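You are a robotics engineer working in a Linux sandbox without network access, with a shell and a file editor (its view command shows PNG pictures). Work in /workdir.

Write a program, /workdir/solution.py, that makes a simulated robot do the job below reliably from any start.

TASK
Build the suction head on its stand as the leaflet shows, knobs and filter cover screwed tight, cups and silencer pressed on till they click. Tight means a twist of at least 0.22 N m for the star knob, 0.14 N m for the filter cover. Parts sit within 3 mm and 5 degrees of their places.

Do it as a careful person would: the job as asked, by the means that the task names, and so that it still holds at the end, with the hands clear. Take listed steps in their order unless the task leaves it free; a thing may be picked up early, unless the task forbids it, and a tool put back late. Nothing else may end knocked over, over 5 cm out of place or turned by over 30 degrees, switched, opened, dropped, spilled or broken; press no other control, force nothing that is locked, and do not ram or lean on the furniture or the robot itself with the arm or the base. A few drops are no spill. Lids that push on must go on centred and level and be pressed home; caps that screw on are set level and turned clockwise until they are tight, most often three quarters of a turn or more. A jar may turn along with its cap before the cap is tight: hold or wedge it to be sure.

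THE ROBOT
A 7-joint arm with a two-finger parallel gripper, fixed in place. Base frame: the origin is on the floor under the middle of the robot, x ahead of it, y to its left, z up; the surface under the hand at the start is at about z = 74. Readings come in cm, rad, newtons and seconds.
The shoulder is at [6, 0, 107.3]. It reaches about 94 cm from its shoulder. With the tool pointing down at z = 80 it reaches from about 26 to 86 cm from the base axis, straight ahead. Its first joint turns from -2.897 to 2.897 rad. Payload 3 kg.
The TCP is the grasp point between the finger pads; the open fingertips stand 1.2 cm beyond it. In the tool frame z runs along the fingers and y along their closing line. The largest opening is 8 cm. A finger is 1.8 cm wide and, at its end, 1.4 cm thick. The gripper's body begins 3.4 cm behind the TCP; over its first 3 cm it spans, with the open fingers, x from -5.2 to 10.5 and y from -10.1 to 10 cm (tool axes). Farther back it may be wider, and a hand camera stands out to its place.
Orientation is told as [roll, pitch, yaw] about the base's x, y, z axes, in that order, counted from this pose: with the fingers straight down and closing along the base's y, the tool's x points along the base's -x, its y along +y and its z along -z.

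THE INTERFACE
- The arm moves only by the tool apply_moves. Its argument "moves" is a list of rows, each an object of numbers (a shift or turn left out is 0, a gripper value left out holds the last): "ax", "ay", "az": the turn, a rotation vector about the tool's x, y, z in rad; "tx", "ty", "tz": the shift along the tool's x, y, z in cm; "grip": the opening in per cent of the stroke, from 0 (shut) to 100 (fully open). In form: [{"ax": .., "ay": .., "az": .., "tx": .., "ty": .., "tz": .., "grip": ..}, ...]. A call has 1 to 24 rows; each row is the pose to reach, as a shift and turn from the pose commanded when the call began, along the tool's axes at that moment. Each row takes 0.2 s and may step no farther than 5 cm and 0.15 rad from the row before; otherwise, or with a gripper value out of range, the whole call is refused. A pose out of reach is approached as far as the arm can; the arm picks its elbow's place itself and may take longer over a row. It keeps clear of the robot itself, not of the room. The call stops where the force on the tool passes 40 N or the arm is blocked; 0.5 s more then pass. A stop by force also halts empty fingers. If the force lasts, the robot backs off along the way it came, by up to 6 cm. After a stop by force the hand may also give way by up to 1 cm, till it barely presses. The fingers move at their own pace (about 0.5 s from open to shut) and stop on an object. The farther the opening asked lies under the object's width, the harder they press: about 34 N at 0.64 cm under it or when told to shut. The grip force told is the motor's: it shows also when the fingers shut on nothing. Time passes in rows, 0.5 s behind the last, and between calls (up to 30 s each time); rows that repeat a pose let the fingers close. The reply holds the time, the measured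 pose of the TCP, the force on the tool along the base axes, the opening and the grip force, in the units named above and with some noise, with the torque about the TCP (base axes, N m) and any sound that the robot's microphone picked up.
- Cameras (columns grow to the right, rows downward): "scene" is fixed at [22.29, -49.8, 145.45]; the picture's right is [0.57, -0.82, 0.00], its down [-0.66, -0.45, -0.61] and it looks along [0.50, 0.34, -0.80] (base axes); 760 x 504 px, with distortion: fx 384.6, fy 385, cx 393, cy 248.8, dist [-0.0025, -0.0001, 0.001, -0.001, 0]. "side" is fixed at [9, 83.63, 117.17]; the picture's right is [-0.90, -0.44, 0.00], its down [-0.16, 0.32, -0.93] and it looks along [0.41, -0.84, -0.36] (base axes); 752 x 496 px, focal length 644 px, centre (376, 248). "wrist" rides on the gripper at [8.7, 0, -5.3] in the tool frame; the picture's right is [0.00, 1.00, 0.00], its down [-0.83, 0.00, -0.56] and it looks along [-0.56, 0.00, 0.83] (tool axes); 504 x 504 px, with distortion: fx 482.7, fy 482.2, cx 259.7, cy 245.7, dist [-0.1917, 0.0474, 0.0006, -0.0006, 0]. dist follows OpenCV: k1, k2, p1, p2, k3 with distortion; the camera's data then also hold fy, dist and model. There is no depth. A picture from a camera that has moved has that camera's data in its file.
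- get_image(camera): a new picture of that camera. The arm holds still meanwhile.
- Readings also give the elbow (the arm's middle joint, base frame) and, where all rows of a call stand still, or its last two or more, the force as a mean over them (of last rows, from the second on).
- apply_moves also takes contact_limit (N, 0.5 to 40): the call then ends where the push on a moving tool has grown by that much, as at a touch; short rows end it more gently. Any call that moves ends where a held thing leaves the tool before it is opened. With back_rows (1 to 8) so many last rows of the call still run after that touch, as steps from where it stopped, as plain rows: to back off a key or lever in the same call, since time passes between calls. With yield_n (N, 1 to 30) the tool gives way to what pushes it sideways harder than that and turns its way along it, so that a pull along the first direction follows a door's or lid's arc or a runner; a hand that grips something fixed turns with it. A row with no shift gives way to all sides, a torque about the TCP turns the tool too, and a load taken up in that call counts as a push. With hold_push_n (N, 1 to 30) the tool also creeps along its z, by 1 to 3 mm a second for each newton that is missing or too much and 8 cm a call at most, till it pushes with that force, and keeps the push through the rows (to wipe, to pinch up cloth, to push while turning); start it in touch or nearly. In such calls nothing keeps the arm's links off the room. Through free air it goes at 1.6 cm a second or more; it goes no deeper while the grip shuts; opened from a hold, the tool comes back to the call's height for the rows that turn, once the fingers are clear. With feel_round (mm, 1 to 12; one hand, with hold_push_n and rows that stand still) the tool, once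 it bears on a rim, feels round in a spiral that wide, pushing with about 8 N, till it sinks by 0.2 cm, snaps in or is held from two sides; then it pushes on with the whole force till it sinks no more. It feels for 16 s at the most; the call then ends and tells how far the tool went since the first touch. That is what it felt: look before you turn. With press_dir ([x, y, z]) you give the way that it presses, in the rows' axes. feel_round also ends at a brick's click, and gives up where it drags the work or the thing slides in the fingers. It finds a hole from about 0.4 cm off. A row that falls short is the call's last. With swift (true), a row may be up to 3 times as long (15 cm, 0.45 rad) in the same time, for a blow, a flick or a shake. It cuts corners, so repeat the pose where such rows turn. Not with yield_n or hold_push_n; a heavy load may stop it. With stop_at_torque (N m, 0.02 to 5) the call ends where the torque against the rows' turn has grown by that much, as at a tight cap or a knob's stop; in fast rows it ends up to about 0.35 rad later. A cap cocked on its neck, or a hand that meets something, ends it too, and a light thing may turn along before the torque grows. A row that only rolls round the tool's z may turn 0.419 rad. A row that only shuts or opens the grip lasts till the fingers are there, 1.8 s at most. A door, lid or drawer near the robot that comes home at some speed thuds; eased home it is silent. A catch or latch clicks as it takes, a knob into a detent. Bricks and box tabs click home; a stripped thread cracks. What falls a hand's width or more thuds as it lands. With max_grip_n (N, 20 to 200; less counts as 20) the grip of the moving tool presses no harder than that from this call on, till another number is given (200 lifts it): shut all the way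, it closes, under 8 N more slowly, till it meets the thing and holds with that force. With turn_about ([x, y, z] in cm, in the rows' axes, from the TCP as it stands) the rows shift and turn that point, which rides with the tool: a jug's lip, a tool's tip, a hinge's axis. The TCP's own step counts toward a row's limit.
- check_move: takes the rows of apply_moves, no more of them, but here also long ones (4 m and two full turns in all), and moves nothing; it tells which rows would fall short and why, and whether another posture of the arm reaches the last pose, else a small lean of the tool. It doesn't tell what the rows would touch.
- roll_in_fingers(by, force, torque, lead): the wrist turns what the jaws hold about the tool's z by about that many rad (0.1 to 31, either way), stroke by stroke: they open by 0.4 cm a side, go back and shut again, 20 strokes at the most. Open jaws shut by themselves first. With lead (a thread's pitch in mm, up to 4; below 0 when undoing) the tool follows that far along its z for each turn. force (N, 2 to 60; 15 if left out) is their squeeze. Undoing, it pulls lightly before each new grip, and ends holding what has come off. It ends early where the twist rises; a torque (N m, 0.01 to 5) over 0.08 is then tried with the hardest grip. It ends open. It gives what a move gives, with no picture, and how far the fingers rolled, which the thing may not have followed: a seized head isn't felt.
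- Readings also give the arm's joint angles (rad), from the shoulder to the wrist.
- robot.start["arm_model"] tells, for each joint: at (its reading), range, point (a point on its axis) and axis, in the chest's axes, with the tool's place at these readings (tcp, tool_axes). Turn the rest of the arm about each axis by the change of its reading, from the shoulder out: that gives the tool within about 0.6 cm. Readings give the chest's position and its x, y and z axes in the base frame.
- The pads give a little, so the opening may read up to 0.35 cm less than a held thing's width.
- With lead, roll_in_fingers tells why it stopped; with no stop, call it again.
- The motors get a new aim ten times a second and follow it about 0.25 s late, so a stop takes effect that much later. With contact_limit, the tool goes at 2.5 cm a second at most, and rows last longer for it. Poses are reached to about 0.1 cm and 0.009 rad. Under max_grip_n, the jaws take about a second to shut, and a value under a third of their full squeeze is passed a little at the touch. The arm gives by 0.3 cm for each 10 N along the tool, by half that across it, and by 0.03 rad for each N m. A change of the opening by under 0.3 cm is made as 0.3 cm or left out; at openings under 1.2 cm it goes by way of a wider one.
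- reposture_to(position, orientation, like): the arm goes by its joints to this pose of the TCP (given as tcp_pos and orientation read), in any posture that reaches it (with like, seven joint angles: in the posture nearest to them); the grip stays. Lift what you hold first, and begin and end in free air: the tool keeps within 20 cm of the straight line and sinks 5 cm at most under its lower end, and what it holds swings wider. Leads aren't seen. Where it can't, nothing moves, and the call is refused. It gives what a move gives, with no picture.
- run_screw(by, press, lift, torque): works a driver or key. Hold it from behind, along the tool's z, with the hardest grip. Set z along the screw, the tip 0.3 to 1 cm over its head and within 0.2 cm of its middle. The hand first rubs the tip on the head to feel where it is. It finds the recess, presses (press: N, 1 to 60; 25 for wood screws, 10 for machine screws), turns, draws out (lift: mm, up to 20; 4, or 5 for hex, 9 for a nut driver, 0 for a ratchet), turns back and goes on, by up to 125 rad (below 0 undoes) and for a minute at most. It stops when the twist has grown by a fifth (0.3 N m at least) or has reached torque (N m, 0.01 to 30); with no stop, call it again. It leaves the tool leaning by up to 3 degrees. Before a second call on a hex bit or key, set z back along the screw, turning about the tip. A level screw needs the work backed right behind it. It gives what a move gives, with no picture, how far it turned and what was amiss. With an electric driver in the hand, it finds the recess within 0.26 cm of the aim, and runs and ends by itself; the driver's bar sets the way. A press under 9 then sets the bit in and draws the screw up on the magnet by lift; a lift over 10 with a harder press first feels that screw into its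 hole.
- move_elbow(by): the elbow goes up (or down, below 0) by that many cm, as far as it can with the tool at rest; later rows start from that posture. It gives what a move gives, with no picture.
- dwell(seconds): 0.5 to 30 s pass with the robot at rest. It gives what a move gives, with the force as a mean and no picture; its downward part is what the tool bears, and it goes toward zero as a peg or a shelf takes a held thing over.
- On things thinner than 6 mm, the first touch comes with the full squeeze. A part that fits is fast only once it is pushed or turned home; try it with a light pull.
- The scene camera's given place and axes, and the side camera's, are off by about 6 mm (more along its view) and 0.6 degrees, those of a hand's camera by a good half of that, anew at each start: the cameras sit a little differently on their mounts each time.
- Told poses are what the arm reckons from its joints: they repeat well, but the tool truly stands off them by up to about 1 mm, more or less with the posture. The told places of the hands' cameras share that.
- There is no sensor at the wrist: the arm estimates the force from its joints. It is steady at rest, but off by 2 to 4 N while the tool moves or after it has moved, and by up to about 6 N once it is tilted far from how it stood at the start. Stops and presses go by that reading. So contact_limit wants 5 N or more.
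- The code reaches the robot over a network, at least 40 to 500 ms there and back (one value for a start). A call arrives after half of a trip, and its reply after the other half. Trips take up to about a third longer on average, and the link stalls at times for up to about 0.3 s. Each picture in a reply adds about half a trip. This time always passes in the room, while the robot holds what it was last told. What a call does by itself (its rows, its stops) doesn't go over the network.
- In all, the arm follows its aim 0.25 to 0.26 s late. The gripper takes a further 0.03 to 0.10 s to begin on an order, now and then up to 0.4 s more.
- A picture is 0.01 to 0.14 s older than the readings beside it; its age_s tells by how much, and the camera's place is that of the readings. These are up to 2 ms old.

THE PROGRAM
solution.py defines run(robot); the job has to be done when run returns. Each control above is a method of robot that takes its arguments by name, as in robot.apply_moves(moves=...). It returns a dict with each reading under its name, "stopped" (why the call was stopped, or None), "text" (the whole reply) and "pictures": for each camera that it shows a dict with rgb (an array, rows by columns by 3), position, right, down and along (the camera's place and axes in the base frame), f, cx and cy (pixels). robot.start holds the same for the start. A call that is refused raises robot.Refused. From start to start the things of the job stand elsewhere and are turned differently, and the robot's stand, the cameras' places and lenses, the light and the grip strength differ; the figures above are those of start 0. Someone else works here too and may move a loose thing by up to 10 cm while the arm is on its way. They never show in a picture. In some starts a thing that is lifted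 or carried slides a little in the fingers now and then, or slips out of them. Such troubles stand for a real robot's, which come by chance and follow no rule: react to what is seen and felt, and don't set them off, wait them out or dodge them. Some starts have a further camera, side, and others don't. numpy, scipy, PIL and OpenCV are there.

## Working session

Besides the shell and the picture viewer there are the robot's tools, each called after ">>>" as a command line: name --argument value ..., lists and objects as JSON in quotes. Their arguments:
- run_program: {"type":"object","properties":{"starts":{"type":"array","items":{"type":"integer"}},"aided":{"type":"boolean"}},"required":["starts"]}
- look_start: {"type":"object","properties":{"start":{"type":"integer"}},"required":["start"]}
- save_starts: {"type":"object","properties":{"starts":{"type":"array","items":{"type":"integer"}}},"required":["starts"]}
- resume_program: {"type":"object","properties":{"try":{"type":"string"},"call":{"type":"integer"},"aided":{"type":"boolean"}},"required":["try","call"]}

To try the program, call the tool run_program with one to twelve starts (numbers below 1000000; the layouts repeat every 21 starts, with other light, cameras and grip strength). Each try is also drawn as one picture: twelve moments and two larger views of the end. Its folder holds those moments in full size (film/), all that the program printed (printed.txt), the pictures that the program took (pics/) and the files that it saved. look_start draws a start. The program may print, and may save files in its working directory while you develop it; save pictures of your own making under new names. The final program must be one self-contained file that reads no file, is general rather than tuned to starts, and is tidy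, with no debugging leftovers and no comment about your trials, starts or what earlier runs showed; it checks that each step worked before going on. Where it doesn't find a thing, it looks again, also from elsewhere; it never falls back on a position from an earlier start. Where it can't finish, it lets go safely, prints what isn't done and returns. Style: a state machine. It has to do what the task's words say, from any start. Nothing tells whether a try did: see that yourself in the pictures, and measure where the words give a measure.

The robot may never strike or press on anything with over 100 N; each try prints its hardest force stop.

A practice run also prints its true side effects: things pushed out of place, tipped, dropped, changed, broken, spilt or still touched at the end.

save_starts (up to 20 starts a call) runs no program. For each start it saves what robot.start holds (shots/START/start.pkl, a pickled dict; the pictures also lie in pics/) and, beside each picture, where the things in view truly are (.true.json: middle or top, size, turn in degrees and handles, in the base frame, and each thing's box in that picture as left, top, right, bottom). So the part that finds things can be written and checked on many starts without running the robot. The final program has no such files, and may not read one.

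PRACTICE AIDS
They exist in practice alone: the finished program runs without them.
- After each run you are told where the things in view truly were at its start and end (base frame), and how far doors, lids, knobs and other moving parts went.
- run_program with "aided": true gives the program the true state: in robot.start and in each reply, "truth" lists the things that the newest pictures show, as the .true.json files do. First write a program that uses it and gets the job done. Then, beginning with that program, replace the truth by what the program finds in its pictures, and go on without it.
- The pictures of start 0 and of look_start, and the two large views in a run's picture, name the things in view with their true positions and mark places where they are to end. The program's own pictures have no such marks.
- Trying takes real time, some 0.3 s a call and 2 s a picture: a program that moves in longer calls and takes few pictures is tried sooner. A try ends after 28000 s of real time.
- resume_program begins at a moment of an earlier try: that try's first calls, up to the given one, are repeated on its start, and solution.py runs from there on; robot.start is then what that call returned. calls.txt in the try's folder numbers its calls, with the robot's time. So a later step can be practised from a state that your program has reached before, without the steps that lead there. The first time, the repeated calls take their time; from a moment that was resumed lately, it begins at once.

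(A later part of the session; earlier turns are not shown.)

```bash
cd /workdir; cat src/d_vision2.py src/e_arm.py
```

```text
# ---------------------------------------------------------------- recognising parts

def flat(offsets):
    return np.pad(offsets, ((0, 0), (0, 1)))


def evidence(part, views, shifts=np.zeros((1, 3)), blockers=()):
    """For the part at each of shifts: how well its edges show, and how much of its tint lies inside and outside it."""
    total, weights = np.zeros((3, len(shifts))), 0.0
    for view in views:
        points, tangents = part.edges(view.pose.p)
        few = slice(None, None, len(points) // 100 + 1)
        points, tangents, (inner, outer) = points[few], tangents[few], part.probes(view.pose.p)
        seen = view.shows(np.vstack([points, inner, outer]), blockers)
        on_edge, inside, outside = np.split(seen, [len(points), len(points) + len(inner)])
        if on_edge.mean() > 0.15 and inside.any() and outside.any():
            slide = (view.pixels(part.middle + shifts) - view.pixels(part.middle))[:, None]
            uv, normals = view.outline(points[on_edge], tangents[on_edge])
            tint, weight = view.photo.tint(part.kind.tint), on_edge.mean() ** 2
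            total += weight * np.array([view.agreement(uv + slide, normals).mean(1),
                                        sample(tint, view.pixels(inner[inside]) + slide).mean(1),
                                        sample(tint, view.pixels(outer[outside]) + slide).mean(1)])
            weights += weight
    return total / (weights + 0.05 * len(views) + 0.01)


def likeness(part, views, shifts=np.zeros((1, 3)), blockers=()):
    """How much the views look like the part at each of shifts, from 0 to 1."""
    edges, inside, outside = evidence(part, views, shifts, blockers)
    weight = 0.6 if part.kind.tint in COLOURS and part.kind is not COVER else 0.3
    return np.maximum(edges, 0) ** (1 - weight) * np.maximum(inside - 0.6 * outside, 0) ** weight


def slid(part, views, shifts, blockers=()):
    """The part at the best of shifts: (likeness, part)."""
    scores = likeness(part, views, shifts, blockers)
    return scores.max(), part.shifted(shifts[scores.argmax()])


def polished(part, views, blockers=(), propped=False):
    """A loose part fitted to the views, at its present tilt and height unless it is propped up: (likeness, part)."""
    standing = abs(part.pose.axis[2]) > 0.99
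    spread = [0.3, 0.3, 0.15, 0.15, 0.15] if propped else [0.3, 0.3, 0.01, 1e-4, 1e-4]
    fitted = fit(part, views, spread + [1e-4 if standing and part.shape.round else 0.15], (4, 3, 3, 2), blockers)
    score, rough = (likeness(option, views, blockers=blockers)[0] for option in (fitted, part))
    return (score, fitted) if score > rough - 0.06 else (rough, part)


def relocated(part, views, reach, blockers=()):
    """A loose part found again within reach of where it was: (likeness, part)."""
    _, part = slid(part, views, flat(lattice(reach, 0.1)), blockers)
    return polished(part, views, blockers, propped=min(abs(np.degrees(part.tilt) - tilt) for tilt in part.kind.tilts) > 8)


def right_way_round(part, views):
    """The part, or the same turned end for end if its two ends have like outlines and the views show that."""
    return max(part, part.flipped(), key=lambda end: outline_score(end, views)) if part.kind is SILENCER else part


def in_hand(held, tool, view):
    """A held part, given in the tool frame, after any slide that the view shows: (likeness, part).

    Its rounded corners make it look a little higher than it is, so only a clear difference counts."""
    expected, long = held.placed(tool), held.kind is ARM
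    rises = np.arange(-1.6, 0.8, 0.05)
    edges, inside, outside = evidence(expected, [view], np.outer(rises, UP))
    merits = edges + 0.5 * (inside - outside) * (held.kind.tint in COLOURS) - 0.1 * np.abs(rises - 0.1)
    spread = [0.01, 0.04, 0.2, 1e-4, 0.03 if long else 1e-4, 0.05 if held.kind.period else 1e-4]
    part = fit(expected.shifted(rises[merits.argmax()] * UP), [view], spread, (12 if long else 5, 5, 3, 2),
               axes=turn_z(yaw_and_lean(tool.R)[0]))
    score = max(likeness(part, [view])[0], evidence(part, [view])[0, 0])
    rise = (part.middle - expected.middle)[2]
    return score, part.shifted(-UP * (rise if abs(rise - 0.1) < 0.3 else 0.1)).placed(tool.inv)


def resting(kind, R, spot, level):
    """A part turned by R, with its middle over spot and its lowest point at that level."""
    middle = R @ kind.shape.middle
    return Part(kind, Pose(R, [spot[0] - middle[0], spot[1] - middle[1], level - (kind.shape.corners @ R[2]).min()]))


def attitudes(kind, tilt):
    """The turns of a kind of part that rests at that tilt."""
    if tilt % 180 == 0:
        yaws = np.arange(0, kind.period + 0.01, min(0.18, 0.7 / kind.shape.radius))
    else:
        yaws = np.arange(0, np.pi if kind.two_way and tilt == 90 else 2 * np.pi, min(np.pi / 10, 0.8 / kind.shape.radius))
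    return [turn_z(yaw) @ turn([np.radians(tilt), 0.0, 0.0]) for yaw in yaws]


def outline_score(thing, views):
    """How much of a thing's edges the views bear out."""
    total = 0.0
    for view in views:
        points, tangents = thing.edges(view.pose.p)
        seen = view.shows(points)
        total += (view.agreement(*view.outline(points[seen], tangents[seen])) - 0.3).sum()
    return total


def best_views(views, point, count):
    """The views that show the surroundings of a point best."""
    around = point + flat(lattice(1.6, 0.8))
    merits = np.array([view.shows(around).mean() ** 2 / np.linalg.norm(view.pose.p - point) for view in views])
    return [views[i] for i in np.argsort(-merits)[:count] if merits[i] > 0]


def match(kind, views, spot, levels, reach=1.3):
    """The part of that kind near spot, resting at one of levels, that the views show best: (likeness, part)."""
    shifts, nudges = flat(lattice(reach, 0.22)), flat(lattice(0.25, 0.08))
    best = (-1.0, None)
    for tilt in kind.tilts + kind.propped * (len(levels) > 1):
        propped = tilt in kind.propped
        tried = [slid(resting(kind, R, spot, level), views, shifts)
                 for R in attitudes(kind, tilt) for level in (levels[:1] if propped else levels)]
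        for _, part in sorted(tried, key=first, reverse=True)[:2]:
            score, part = polished(slid(part, views, nudges)[1], views, propped=propped)
            best = max(best, (score - 0.02 * bool(tilt) - 0.03 * propped, part), key=first)
        if best[0] > 0.85:
            break
    return best[0], right_way_round(best[1], views)


def overlap(a, b):
    return min(a.distance(b.middle), b.distance(a.middle), np.linalg.norm(a.middle - b.middle) - 0.9) < 0.3


# ---------------------------------------------------------------- the bench

class Plan:
    """A grid on the table's plane, in the stand's axes."""

    CELL = 0.4

    def __init__(self, frame):
        self.frame = frame
        x, y = np.meshgrid(np.arange(-32, 50, self.CELL), np.arange(-70, 70, self.CELL), indexing="ij")
        self.points = frame(np.stack([x, y, 0 * x], -1))
        self.corner = np.array([x[0, 0], y[0, 0]])

    def index(self, points):
        """Column and row of the points' cells."""
        return ((self.frame.inv(points)[..., :2] - self.corner) / self.CELL)[..., ::-1]

    def peak(self, cells):
        return self.points.reshape(-1, 3)[cells.argmax()]

    def mean(self, views, images, height):
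        """The mean of the views' images at each cell, lifted to that height; 0 where nothing is seen."""
        total, count = 0.0, 1e-6
        for view, image in zip(views, images):
            uv = view.pixels(self.points + height * UP)
            seen = sample(view.open, uv, cv2.INTER_NEAREST)
            total, count = total + seen * sample(image.astype(np.float32), uv), count + seen
        return (total / count).astype(np.float32)

    def disc(self, radius):
        size = 2 * int(radius / self.CELL + 0.5) + 1
        return cv2.getStructuringElement(cv2.MORPH_ELLIPSE, (size, size))

    def search(self, cells, yaws, pattern, allowed=1):
        """Where a pattern, given as weights over x and y, answers best to the cells: (score, pose)."""
        offsets = np.moveaxis(np.mgrid[-62:63, -62:63], 0, -1) * self.CELL
        best = (-np.inf, None)
        for yaw in yaws:
            kernel = pattern(*np.moveaxis(offsets @ turn_z(yaw)[:2, :2], -1, 0))
            scores = cv2.filter2D(cells, -1, kernel, borderType=cv2.BORDER_CONSTANT) * allowed
            best = max(best, (scores.max(), Pose(self.frame.R @ turn_z(yaw), self.peak(scores))), key=first)
        return best


def share(mask):
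    return mask / mask.sum()


def find_table(plan, views):
    """The cells of the table's top: from the stand outward, up to the first row or column that is hardly bare."""
    bare = plan.mean(views, [view.photo.bare() for view in views], 0.0)
    column, row = plan.index(plan.frame.p).astype(int)

    def span(profile, middle):
        ends = np.concatenate([[0], np.flatnonzero(profile < 0.15), [len(profile)]])
        return slice(ends[ends < middle - 30].max() + 1, ends[ends > middle + 30].min())

    rows = span(bare[:, column - 130:column + 130].mean(1), row)
    table = np.zeros(bare.shape, np.uint8)
    table[rows, span(bare[rows].mean(0), column)] = 1
    return table


def find_leaflet(plan, views, table):
    """The leaflet, found by its foot: a long edge with plain table before it and print behind it."""
    def pattern(x, y):
        wide = np.abs(y) < LEAFLET.solids[0].half[1]
        return share(wide & (np.abs(x) < 0.3)) + share(wide & (x > 1) & (x < 12)) - 2 * share(wide & (x < -0.8) & (x > -3))

    busy = plan.mean(views, [view.photo.busy() for view in views], 0.0)
    _, foot = plan.search(busy, np.arange(-0.6, 0.6, 0.015), pattern, cv2.erode(table, plan.disc(6.0), borderValue=0))
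    leaflet = fit(Thing(LEAFLET, foot @ Pose(LEAFLET_LEAN)), views, [1, 1, 0.02, 1e-4, 1e-4, 0.03], (12, 6, 3))
    return max((leaflet.shifted(aside * leaflet.pose.R[:, 1]) for aside in np.arange(-8, 8, 0.15)),
               key=lambda option: outline_score(option, views))


def find_tray(shape, plan, views, dark, allowed):
    """The tray of that shape, where the plan is darker than round about; or None."""
    def pattern(x, y):
        outside = np.maximum(np.abs(x) - shape.solids[0].half[0], np.abs(y) - shape.solids[0].half[1])
        return share((outside < 0) & (outside > -2.5)) - share((outside > 0.2) & (outside < 1.8))

    score, pose = plan.search(dark, np.arange(0, np.pi, 0.05), pattern, allowed)
    if score < 0.2:
        return None
    near = best_views(views, pose.p, 5)
    board = fit(Thing(Shape(shape.solids[0]), pose), near, [1, 1, 0.01, 1e-4, 1e-4, 0.1], (10, 5, 3, 2))
    return max((Thing(shape, board.pose @ Pose(turn_z(yaw))) for yaw in (0.0, np.pi)), key=lambda tray: outline_score(tray, near))


def carve(plan, views, known):
    """Per cell, the height above which some view looked through to the bare table or to a known thing."""
    clear = [view.photo.bare() | cv2.dilate(view.cover(known), np.ones((11, 11))) for view in views]
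    ground = plan.mean(views, clear, 0.0) > 0.55
    heights = np.full(ground.shape, TALLEST, np.float32)
    for view, image in zip(views, clear):
        seen = sample(image & view.open, view.pixels(plan.points), cv2.INTER_NEAREST) & ground
        rise, (column, row) = view.pose.p[2] - plan.frame.p[2], plan.index(view.pose.p)
        for height in np.arange(0.0, min(TALLEST, rise - 3.0), 1.0):
            s = 1 - height / rise
            shrink = np.array([[s, 0, (1 - s) * column], [0, s, (1 - s) * row]])
            free = cv2.warpAffine(seen * 255, shrink, seen.shape[::-1]) > 250
            heights[free] = np.minimum(heights[free], height)
    return heights


class Bench:
    """What is known of the table and of everything on it."""

    def __init__(self, stand, views, seats):
        self.stand, self.seats = stand, seats
        self.level = stand.pose.p[2]
        self.plan = Plan(stand.pose)
        self.table = find_table(self.plan, views)
        self.leaflet = find_leaflet(self.plan, views, self.table)
        self.trays, self.loose, self.doubts, self.clutter = [], [], [], np.zeros((0, 3))

    @property
    def boards(self):
        return [self.stand] + self.trays

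    @property
    def fitted(self):
        return [seat.part for seat in self.seats if seat.part]

    def carrier(self, seat):
        if seat.carrier is None:
            return self.stand
        return seat.carrier.part or self.seated(seat.carrier, seat.carrier.home)

    def seated(self, seat, height):
        """A seat's part with its foot at that height."""
        return Part(seat.kind, self.carrier(seat).pose @ Pose(p=[seat.x, seat.y, height]))

    def lacks(self, kind):
        """Whether there are fewer loose parts of a kind than empty seats for them."""
        return sum(part.kind is kind for part in self.loose) < sum(seat.kind is kind and not seat.part for seat in self.seats)

    def finished_head(self):
        return [seat.part or self.seated(seat, seat.home) for seat in self.seats]

    def levels(self, spot):
        """The heights at which a part near spot may rest."""
        off = min(board.off_board(spot) for board in self.boards)
        return [self.level + rise for rise, near in ((0.0, off > -1.5), (BOARD_TOP, off < 1.7)) if near]

    def room(self, parts=None):
        """The room with these loose parts in it, or with all."""
        things = [*self.boards, self.leaflet, *self.fitted, *(self.loose if parts is None else parts)]
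        cloud = np.vstack([self.clutter] + [thing.skin() for thing in things])
        on_boards = np.min([board.off_board(cloud) for board in self.boards], axis=0) < 0.01
        return Room(self.level, self.boards, cloud[~on_boards | (cloud[:, 2] > self.level + BOARD_TOP + 0.1)])

    def study(self, views):
        """Finds the trays, the parts that are still to be fitted, and whatever else stands on the table."""
        views = [view.without([self.leaflet]) for view in views]
        around = [view.without([Thing(Shape(*STAND.solids[1:]), self.stand.pose)] + self.fitted) for view in views]
        self.trays, self.loose, self.doubts = [], [], []
        self.find_trays(around)
        self.find_parts((ARM, CUP), around, np.zeros(self.table.shape))
        _, labels, stats, _ = cv2.connectedComponentsWithStats((self.clutter_heights(views) > 0).astype(np.uint8))
        bulky = (labels > 0) & (stats[labels, 4] * Plan.CELL ** 2 > 35.0)
        self.find_parts((SILENCER, EJECTOR, COLLAR, COVER, KNOB, FILTER, SPRING), around,
                        cv2.dilate(bulky.astype(np.uint8), self.plan.disc(0.8)))
        solid = self.clutter_heights(views)[::2, ::2, None] >= np.arange(1.0, TALLEST, 0.8)
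        row, column, layer = np.nonzero(solid & ~ndimage.binary_erosion(solid))
        self.clutter = self.plan.points[2 * row, 2 * column] + np.outer(1.0 + 0.8 * layer, UP)

    def find_trays(self, views):
        dark = self.plan.mean(views, [-np.log(np.clip(view.photo.hsv()[2], 0.4, 1.5)) for view in views], BOARD_TOP)
        allowed = cv2.erode(self.table, self.plan.disc(5.0))
        for shape in TRAYS:
            allowed[self.boards[-1].off_board(self.plan.points) < 4.0] = 0
            self.trays += filter(None, [find_tray(shape, self.plan, views, dark, allowed)])

    def find_parts(self, kinds, views, doubtful):
        """Adds the missing parts of these kinds to the loose ones; doubtful are the cells that bulky things take up."""
        wanted = [seat.kind for seat in self.seats if not seat.part]
        unexplained, sure, found = [1 - view.traced(self.boards) for view in views], self.loose, []
        for kind in filter(wanted.count, kinds):
            unexplained = [mask & (1 - cv2.dilate(view.cover(sure), np.ones((7, 7)))) for view, mask in zip(views, unexplained)]
            scored = self.candidates(kind, wanted.count(kind), views, unexplained, doubtful)
            sure = [part for score, part in scored[:wanted.count(kind)] if score > 0.65]
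            found += scored
        for score, part in sorted(found, key=first, reverse=True):
            if part.kind in wanted and not any(overlap(part, other) for other in self.loose):
                if score > LEAST_LIKENESS:
                    wanted.remove(part.kind)
                    self.loose.append(part)
                if score > 0.2 and (score < 0.62 or part.tilt > 0.1):
                    self.doubts.append(part.middle)

    def candidates(self, kind, count, views, unexplained, doubtful):
        """Scored parts of a kind, the best first, wherever its tint shows in the views."""
        plan, disc = self.plan, self.plan.disc(min(kind.shape.radius, 2.0) - 0.3)
        images = [view.photo.tint(kind.tint) * mask * (1.0 if kind.tint in COLOURS else view.photo.busy()) for view, mask in zip(views, unexplained)]
        clues = plan.mean(views, images, 1.0 + 0.3 * kind.shape.middle[2]) * cv2.erode(self.table, plan.disc(0.8))
        clues = cv2.GaussianBlur(cv2.filter2D(clues * (1 - 0.85 * doubtful), -1, share(disc)), (0, 0), 1.0)
        found, good_clues = [], []
        while len(found) < count + 10 and clues.max() > (0.5 * good_clues[count - 1] if len(good_clues) >= count else 0.02):
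            clue, spot, doubt = clues.max(), plan.peak(clues), doubtful.flat[clues.argmax()]
            if kind is ARM:
                labels = cv2.connectedComponents((clues > 0.7 * clue).astype(np.uint8))[1]
                patch = labels == labels.flat[clues.argmax()]
                spot = plan.points[patch].mean(0)
                clues[cv2.dilate(patch.astype(np.uint8), plan.disc(1.2)) > 0] = 0
            clues[np.linalg.norm(plan.points - spot, axis=2) < 1.8] = 0
            score, part = match(kind, best_views(views, spot + UP, 4), spot, self.levels(spot))
            found.append((score - 0.15 * doubt, part))
            if found[-1][0] > 0.55 and not any(overlap(part, other) for _, other in found[:-1]):
                good_clues.append(clue)
                clues[part.distance(plan.points + UP) < 1.0] = 0
        return sorted(found, key=first, reverse=True)

    def clutter_heights(self, views):
        """Per cell, the height of whatever stands on the table and is not known otherwise."""
        plan = self.plan
        heights = carve(plan, views, self.boards + self.fitted + self.loose) * cv2.erode(self.table, plan.disc(2.0))
        face = self.leaflet.pose.inv(plan.points)
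        heights[(np.abs(face[..., 1]) < LEAFLET.solids[0].half[1] + 0.5) & (face[..., 0] > -1.0) & (face[..., 2] < 8.5)] = 0
        for thing in [self.stand] + self.loose:
            heights[thing.distance(plan.points + UP) < 1.5] = 0
        return cv2.morphologyEx(heights, cv2.MORPH_OPEN, plan.disc(0.8))

    def parking_spots(self, part, shun=None):
        """Places on the bare table where there is room to set a part down and take it again, the best first."""
        plan, free = self.plan, cv2.erode(self.table, self.plan.disc(3.0), borderValue=0)
        cloud = self.room([other for other in self.loose if other is not part] + self.finished_head()).cloud
        column, row = np.clip(plan.index(cloud), 0, np.array(free.shape[::-1]) - 1).astype(int).T
        free[row, column] = 0
        for board in self.boards:
            free[board.off_board(plan.points) < 0] = 0
        space = cv2.distanceTransform(free, cv2.DIST_L2, 5) * plan.CELL
        reach = np.linalg.norm(plan.points[..., :2], axis=2)
        merit = np.minimum(space, 9.0) - 0.05 * np.linalg.norm(plan.points - part.middle, axis=2) - 0.3 * np.maximum(np.abs(reach - 55) - 10, 0)
        merit[(space < min(part.shape.radius, 8.0) + 1.5) | (reach > 76)] = -np.inf
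        if shun is not None:
            merit[np.linalg.norm(plan.points - shun, axis=2) < 16.0 + part.shape.radius] = -np.inf
        spots = []
        while len(spots) < 12 and np.isfinite(merit.max()):
            spots.append(plan.peak(merit))
            merit[np.linalg.norm(plan.points - spots[-1], axis=2) < 5.0] = -np.inf
        return spots
# ---------------------------------------------------------------- moving the arm

class Setback(Exception):
    """A step did not go as planned; the job goes on from a fresh look."""


def between(start, end, step=4.5, swing=0.14):
    """Poses on the straight way from start (left out) to end, so many cm and rad apart at most."""
    rotvec = rotvec_of(end.R @ start.R.T)
    count = int(max(np.linalg.norm(end.p - start.p) / step, np.linalg.norm(rotvec) / swing)) + 1
    return [start.nudged(np.append(end.p - start.p, rotvec) * (i + 1) / count) for i in range(count)]


def gap(a, b):
    """How far two poses lie apart, with 0.1 rad counted as 1 cm."""
    return np.linalg.norm(a.p - b.p) + 10 * np.linalg.norm(rotvec_of(a.R @ b.R.T))


class Arm:
    """The robot's controls in terms of poses, with the latest readings."""

    ROWS = 24

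    def __init__(self, robot):
        self.robot, self.heard = robot, ""
        self.take(robot.start)
        self.aim = self.pose

    def take(self, reply):
        self.pose = Pose(Rotation.from_euler("xyz", reply["orientation"]).as_matrix() @ TOOL_DOWN, reply["tcp_pos"])
        self.joints = np.array(reply["joint angles"])
        self.width = reply["width"]
        self.force, self.moment = np.array(reply["ft_force"]), np.array(reply["moment"])
        self.stopped = reply["stopped"]
        self.heard += " ".join(line for line in reply["text"].splitlines() if line.startswith("heard"))

    def rows(self, poses):
        steps = [self.aim.inv @ pose for pose in poses]
        return [dict(zip(("tx", "ty", "tz", "ax", "ay", "az"), map(float, [*step.p, *rotvec_of(step.R)])))
                for step in steps]

    def follow(self, poses, opening=None, **options):
        """Passes through the poses; tells whether it got to the last without a stop."""
        for start in range(0, len(poses), self.ROWS):
            batch = poses[start:start + self.ROWS]
            rows = self.rows(batch)
            if opening is not None:
                rows = [dict(row, grip=float(np.clip(100 * opening / FULL_OPENING, 0, 100))) for row in rows]
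            self.take(self.robot.apply_moves(moves=rows, **options))
            strayed = gap(self.pose, batch[-1]) > 1.5
            if self.stopped or strayed:
                self.aim = self.pose
                return False
            self.aim = batch[-1]
            if "hold_push_n" in options:
                self.aim = self.aim.shifted((self.pose.p - self.aim.p) * UP)
        return True

    def line(self, pose, step=4.5, opening=None, **options):
        return self.follow(between(self.aim, pose, step), opening, **options)

    def shift(self, shift, step=4.5, **options):
        return self.line(self.aim.shifted(shift), step, **options)

    def roll(self, tool, start, end, step=0.35, **options):
        """Turns about the axis of a tool pose, from one angle to another."""
        angles = np.linspace(start, end, int(abs(end - start) / step) + 2)[1:]
        return self.follow([tool @ Pose(turn_z(angle)) for angle in angles], **options)

    def grip(self, opening):
        self.follow([self.aim], opening)

    def creep(self, goal, way, stages, point, limit):
        """Feels its way to goal, through stages that lie so many cm from it along way; tells whether it met nothing.

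        At each stage it makes up for how far a point that rides with the tool has strayed from its line."""
        bias = np.zeros(3)
        for distance in stages:
            stage = goal.shifted(distance * way)
            step = 0.5 if distance > 1.5 + stages[-2] else 0.15
            if not self.line(stage.shifted(bias), step, contact_limit=limit):
                return False
            error = stage(point) - self.pose(point)
            bias += error - way * (error @ way)
        return True
```

```bash
cd /workdir; cat src/f_plan.py
```

```text
# ---------------------------------------------------------------- keeping clear

STANDOFF = 7.5
HOVER = 3.0
PICK_LEANS = (0.0, 0.15, -0.15, 0.3, -0.3, -0.42, -0.48, -0.53, 0.45, 0.6, 0.75, 0.85, 0.92)
MOST_FITTING_LEAN = 0.35


@functools.lru_cache(200)
def hand_rims(opening):
    """Points along the hand's edges, in the tool frame."""
    return np.vstack([points for box in fingers(opening).solids for points in (box.corners, box.lines[0])]
                     + [points for box in HAND_BODY.solids for points in (box.corners, box.lines[0][::3])])


class Room:
    """What is in the hand's way: the table, the boards on it, and a cloud of points on everything else."""

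    FAR = 3.0

    def __init__(self, level, boards=(), cloud=np.zeros((0, 3))):
        self.level, self.boards, self.cloud = level, boards, cloud

    def near(self, point, radius=32.0):
        near = np.hypot(self.cloud[:, 0] - point[0], self.cloud[:, 1] - point[1]) < radius
        return Room(self.level, [board for board in self.boards if board.off_board(point) < radius], self.cloud[near])

    def headroom(self, points):
        """How far the lowest of points lies above the table or a board."""
        heights = points[:, 2] - self.level
        low = heights < heights.min() + BOARD_TOP
        for board in self.boards:
            over = board.off_board(points[low]) < 0.2
            if over.any():
                heights = np.append(heights, points[low][over, 2].min() - self.level - BOARD_TOP)
        return heights.min()

    def clearance(self, pose, opening, load=None):
        """The least gap in cm between the room and the hand, with its load (a part in the tool frame)."""
        opening = round(opening, 1)
        least = min(self.FAR, self.headroom(pose(hand_rims(opening))) + 0.3)
        local = pose.inv(self.cloud)
        for shape in (fingers(opening), HAND_BODY):
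            least = min(least, shape.nearest(local, least))
        if load:
            lowest = self.headroom((pose @ load.pose)(load.shape.corners))
            least = min(least, 0.4 + min(lowest, load.shape.nearest(load.pose.inv(local), least)))
        return least

    def arm_clearance(self, points, axes):
        """The same for the wrist and forearm, from the joints' points and axes."""
        elbow, wrist, last = points[3], points[5], points[6]
        balls = [wrist, last, wrist + 7.0 * axes[5], wrist - 7.0 * axes[5], *np.linspace(elbow, wrist, 5)[:-1]]
        high = self.cloud[self.cloud[:, 2] > min(ball[2] for ball in balls) - 10.0]
        return min(np.linalg.norm(high - ball, axis=1).min(initial=ball[2] - self.level) for ball in balls) - 6.5


@dataclass
class Grip:
    """A way to take a part."""

    part: Part
    tool: Pose
    opening: float

    @property
    def held(self):
        return self.part.placed(self.tool.inv)

    @property
    def way(self):
        held = self.held
        return [(self.tool, self.opening, None)] + [(self.tool.back(d), self.opening, held) for d in (2.0, 4.5, STANDOFF)]


def lean_on(held):
    """The tool's lean when the held part is upright."""
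    return np.arctan2(held.pose.axis[0], -held.pose.axis[2])


def loose_opening(kind):
    return kind.width + 0.8


def plain_styles(standing):
    """The usual ways to hold a part: roll about its axis, lean, the TCP's offsets along and across it, and the fingers' margin."""
    rolls = np.arange(12) * np.pi / 12 if standing else (0.0, 0.25, -0.25)
    return itertools.product(rolls, PICK_LEANS, (0.0, 0.3) if standing else (0.0, 0.3, 0.6, -0.5), (0.0,), (0.7, 0.4))


def cramped_styles(standing):
    """A scatter of other ways, for parts that are hard to get at."""
    roll = np.pi / 2 if standing else 0.35
    return np.random.default_rng(0).uniform([-roll, -0.6, -1.9, -0.9, 0.3], [roll, 1.05, 0.7, 0.9, 0.55], (5000, 5))


def grips(part, room, styles):
    """The ways to close the pads on a part with the hand clear of the table: (cost, grip)."""
    kind, axis = part.kind, part.pose.axis
    ends = [end for end in (part, part.flipped()) if end.pose.axis[2] > -0.99] if kind.two_way else [part]
    contact = np.linspace(*kind.band, 40)
    for (roll, lean, along, across, margin), side in itertools.product(styles(abs(axis[2]) > 0.99), (0.0, np.pi)):
        R, opening = turn(axis * roll) @ tool_axes(bearing(axis) + side, lean), round(kind.width + 2 * margin, 1)
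        for end, post in itertools.product(ends, kind.posts):
            tool = Pose(R, end.pose([post, 0.0, kind.hold + along]) + across * np.cross(R[:, 1], axis))
            tool = tool.shifted(UP * max(0.0, 0.15 - room.headroom(tool(hand_rims(opening)))))
            x, y, z = (tool.inv(end.pose([post, 0.0, 0.0])) + np.outer(contact, end.pose.axis @ R)).T
            length = ((np.abs(x) < 0.75) & (z > -0.7) & (z < FINGERTIP - 0.1)).mean() * np.ptp(kind.band)
            if length > 0.5:
                cost = 0.8 * abs(along) + abs(across) + 2.0 * (max(0.0, 1.0 - length) + 0.7 - margin + abs(R[2, 1]))
                yield cost, Grip(end, tool.shifted(y[0] * R[:, 1]), opening)


def settled(part, tilt, level):
    """A part after it has come to rest at that tilt."""
    axis = np.cos(np.radians(tilt)) * UP + np.sin(np.radians(tilt)) * heading(bearing(part.pose.axis))
    return resting(part.kind, turn_onto(part.pose.axis, axis) @ part.pose.R, part.middle, level)


def rest(held, tilt):
    """The best lean of the tool for setting the held part down at that tilt: (cost, lean), or None."""
    return resting_lean(held.kind, round(lean_on(held), 2), *held.pose.p[[0, 2]].round(2), tilt)


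@functools.lru_cache(4000)
def resting_lean(kind, upright, x, z, tilt):
    held = Part(kind, Pose(tool_axes(0.0, upright).T, [x, 0.0, z]))
    sole = kind.shape.corners[kind.shape.corners[:, 2] < 0.01, 1].max()
    steady = 0.4 * np.arctan2(sole, kind.shape.middle[2]) if tilt == 0 else 0.4
    for slack, side, way in itertools.product(np.arange(0.0, steady, 0.03), (1, -1), (1, -1)):
        lean = upright + way * np.radians(tilt) + side * slack
        if abs(lean) < 1.2 and setting_down(held, tool_axes(0.0, lean), np.zeros(3))(hand_rims(FULL_OPENING))[:, 2].min() > 0.1:
            return 1.5 * slack / steady, lean
    return None


def setting_down(held, R, spot):
    """The tool pose with axes R at which the held part touches the table at spot."""
    return resting(held.kind, R @ held.pose.R, spot, spot[2]).pose @ held.pose.inv


class Planner:
    """Finds tool poses and ways that the arm reaches and that keep clear of a room."""

    def __init__(self, arm):
        self.arm = arm
        self.kinematics = Kinematics(arm.robot.start)

    def postures(self, poses, seed=None):
        """Joint angles for the poses, and how much room each leaves to the joints' ends (below 0: out of reach)."""
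        R, p = np.array([pose.R for pose in poses]), np.array([pose.p for pose in poses])
        q, reached = self.kinematics.solve(R, p, seed)
        ease = np.minimum(q - self.kinematics.low, self.kinematics.high - q)
        ease[:, 3] -= np.where(q[:, 3] < 1.5, 0.35, 0.0)
        hand = np.stack([p + R @ point for point in ([0, 0, 0], [11, 0, -6], [0, 10, -7], [0, -10, -7])], 1)
        off_trunk = np.linalg.norm((hand - self.kinematics.shoulder)[..., :2], axis=2).min(1) > 16.0
        return q, np.where(reached & off_trunk, ease.min(1) - 0.15, -1.0)

    def arm_clearance(self, room, q):
        _, _, points, axes = self.kinematics.forward(q[None])
        return room.arm_clearance(points[0], axes[0])

    def awkwardness(self, tool):
        """How far the camera is turned from facing away from the robot, in rad."""
        return abs(wrap(bearing(tool.R[:, 1]) - np.pi / 2 - bearing(tool.p - self.kinematics.shoulder)))

    def workable(self, room, options):
        """Of options (cost, way, answer), the answers whose way is clear and in reach, the good ones first.

        A way is a list of (tool pose, opening, load) that begins at the tightest place."""
        options = sorted(options, key=first)
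        for start in range(0, len(options), 60):
            batch, passed = options[start:start + 60], []
            q, ease = self.postures([way[i][0] for _, way, _ in batch for i in (0, -1)])
            for (cost, way, answer), joints, spare in zip(batch, q[::2], ease.reshape(-1, 2).min(1)):
                least = Room.FAR if spare > 0 else 0.0
                for step in way:
                    least = min(least, room.clearance(*step)) if least > 0.3 else least
                if least > 0.3:
                    passed.append((cost + 1.5 * max(0.0, 1.2 - least) + 2.0 * max(0.0, 0.3 - spare), joints, answer))
            yield from (answer for _, joints, answer in sorted(passed, key=first) if self.arm_clearance(room, joints) > 0.5)

    def picks(self, room, part, price, styles=plain_styles):
        """The workable grips on a part; price(held) adds to their cost, or rules them out with None."""
        options, room = [], room.near(part.middle, 40.0)
        for cost, grip in grips(part, room.near(part.middle, 15.0), styles):
            extra = price(grip.held)
            if extra is not None:
                options.append((cost + extra + 0.15 * self.awkwardness(grip.tool), grip.way, grip))
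        for grip in self.workable(room, options):
            own = grip.held.skin()
            if min(HAND_BODY.distance(own).min(), fingers(grip.opening).distance(own).min()) > 0.15:
                yield grip

    def fitting(self, room, held, target, rise):
        """A tool pose that holds a part at target and can come down to it from rise, or None."""
        options = []
        for yaw in np.arange(0, 2 * np.pi, np.pi if held.kind is ARM else np.pi / 12):
            tool = target @ Pose(turn_z(yaw)) @ held.pose.inv
            way = [(tool.shifted(height * UP), loose_opening(held.kind), None) for height in (0.0, rise)]
            options.append((0.3 * self.awkwardness(tool), way, tool))
        return next(self.workable(room, options), None)

    def parkings(self, room, held, tilt, spots):
        """The tool poses that set a part down at that tilt on one of spots."""
        options, found = [], rest(held, tilt)
        for (rank, spot), yaw in itertools.product(enumerate(spots if found else ()), np.arange(12) * np.pi / 6):
            tool, opening = setting_down(held, tool_axes(yaw, found[1]), spot), loose_opening(held.kind)
            way = [(tool, opening, None), (tool.shifted(2.0 * UP), opening, held), (tool.back(STANDOFF), opening, None)]
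            askew = angle_between(held.placed(tool).pose.axis, spot * [1, 1, 0]) if tilt % 180 else 0.0
            options.append((0.3 * rank + 0.6 * self.awkwardness(tool) + 1.0 * askew, way, tool))
        return self.workable(room, options)

    def viewpoint(self, room, target, distance, yaw, lean, lowest=0.0):
        """A tool pose near that yaw and lean from which the camera looks at target, or None."""
        turns = sorted(itertools.product(np.arange(-12, 12) * np.pi / 12, np.arange(-0.3, 0.91, 0.15)),
                       key=lambda way: 0.4 * abs(way[0]) + abs(way[1] - lean))
        poses = []
        for swing, tip in turns:
            R = tool_axes(yaw + swing, tip)
            p = target - R @ (LENS + distance * SIGHT_LINE)
            poses.append(Pose(R, p - R @ SIGHT_LINE * min(0.0, p[2] - lowest) / (R @ SIGHT_LINE)[2]))
        for some in (poses[:20], poses[20:]):
            for pose, q, ease in zip(some, *self.postures(some)):
                if ease > 0.1 and min(room.clearance(pose, FULL_OPENING), self.arm_clearance(room, q)) > 2.0:
                    return pose
        return None

    def route(self, room, goal, opening, load=None):
        """Poses that lead to goal: up, across by the joints, and down, as low as is clear; or None."""
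        start = self.arm.aim
        for height in room.level + np.array([0.0, 10.0, 15.0, 20.0, 25.0, 32.0, 40.0]):
            up, over = (pose.shifted(UP * max(0.0, height - pose.p[2])) for pose in (start, goal))
            (q_up,), (ease_up,) = self.postures([up], [self.arm.joints])
            (q_over,), (ease_over,) = self.postures([over])
            if up.p[2] > start.p[2] and ease_up < -0.5 or ease_over < -0.5:
                continue
            q = q_up + np.outer(np.linspace(0, 1, 120), q_over - q_up)
            R, p, _, _ = self.kinematics.forward(q)
            across, q_across = [up], []
            for i in range(1, len(q) - 1):
                if len(between(across[-1], Pose(R[i + 1], p[i + 1]))) > 1:
                    across.append(Pose(R[i], p[i]))
                    q_across.append(q[i])
            way = []
            for pose in [up, *across, over, goal]:
                way += between(way[-1] if way else start, pose)
            margins = [min(2.5, 0.4 * min(gap(pose, start), gap(pose, goal)) - 0.3) for pose in way]
            if (all(margin < 0 or room.clearance(pose, opening, load) > margin for pose, margin in zip(way, margins))
                    and all(self.arm_clearance(room, q) > 0.5 for q in q_across)):
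                return way
        return None


@dataclass
class Move:
    """A part to be taken with a grip and brought to a seat, or else set down at a tilt on one of spots."""

    part: Part
    grip: Grip
    seat: Seat = None
    tilt: float = 0.0
    spots: list = ()


def price_of_fitting(held):
    """What it costs to fit a part that is held like this, or None if that won't do."""
    lean, bar = lean_on(held), abs(bearing(held.pose.p))
    if abs(lean) <= MOST_FITTING_LEAN and (held.kind is not ARM or bar < 1.05):
        return 3.0 * abs(lean) + bar * (held.kind is ARM)
    return None


def price_of_resting(tilt, held):
    """The same for setting it down at that tilt."""
    found = rest(held, tilt)
    return found and found[0] + 0.5 * abs(lean_on(held)) * (tilt == 0)


class Strategy:
    """Chooses the next move."""

    def __init__(self, planner, bench):
        self.planner, self.bench = planner, bench

    def room_without(self, part):
        return self.bench.room([other for other in self.bench.loose if other is not part])

    def to_seat(self, part, seat):
        """The move that brings a part straight to its seat, or None."""
        room, target = self.room_without(part), self.bench.seated(seat, seat.rest).pose
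        for grip in itertools.islice(self.planner.picks(room, part, price_of_fitting), 20):
            if self.planner.fitting(room, grip.held, target, seat.entry - seat.rest + HOVER):
                return Move(part, grip, seat)
        return None

    def parking(self, room, held, tilt, spots):
        """A tool pose that sets a part down so that it can be set upright from there, or None."""
        upright = functools.partial(price_of_resting, 0)
        for tool in itertools.islice(self.planner.parkings(room, held, tilt, spots), 20):
            if tilt in (0, 180) or any(self.planner.picks(room, settled(held.placed(tool), tilt, room.level), upright)):
                return tool
        return None

    def to_table(self, part, styles=plain_styles, shun=None):
        """The move that sets a part down in the open, as near to upright as can be, or None."""
        room, spots = self.room_without(part), self.bench.parking_spots(part, shun)
        for tilt in (tilt for tilt in part.kind.tilts if tilt < np.degrees(part.tilt) + 35):
            for grip in itertools.islice(self.planner.picks(room, part, functools.partial(price_of_resting, tilt), styles), 3):
                if self.parking(room, grip.held, tilt, spots):
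                    return Move(part, grip, tilt=tilt, spots=spots)
        return None

    def making_room(self, part, styles):
        """The move that takes a neighbour out of the way to a part, or None."""
        others = {other: Room(0.0, (), other.skin()) for other in self.bench.loose if other is not part}
        crowds = [[other for other, room in others.items() if min(room.clearance(*step) for step in grip.way) < 0.35]
                  for grip in itertools.islice(self.planner.picks(self.bench.room([]), part, lambda held: 0.0, styles), 30)]
        for other in dict.fromkeys(itertools.chain(*sorted(crowds, key=len))):
            move = self.to_table(other, shun=part.middle) or self.to_table(other, cramped_styles, part.middle)
            if move:
                return move
        return None

    def freeing(self, parts):
        """The move that does most to bring one of the parts into the open, or None."""
        for styles, plan, part in itertools.product((plain_styles, cramped_styles), (self.to_table, self.making_room), parts):
            move = plan(part, styles)
            if move:
                return move
        return None

    def rescue(self):
        """The move that fetches a part which the finished head would shut in, or None."""
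        room = self.bench.room(self.bench.finished_head())
        return self.freeing([part for part in self.bench.loose if part.kind is not ARM
                             and self.bench.stand.off_board(part.middle) < 20.0
                             and not any(self.planner.picks(room, part, lambda held: 0.0))])

    def toward(self, seat):
        """The next move toward filling a seat, or None."""
        parts = sorted((part for part in self.bench.loose if part.kind is seat.kind),
                       key=lambda part: self.bench.stand.off_board(part.middle))
        return next(filter(None, (self.to_seat(part, seat) for part in parts)), None) or self.freeing(parts)
```

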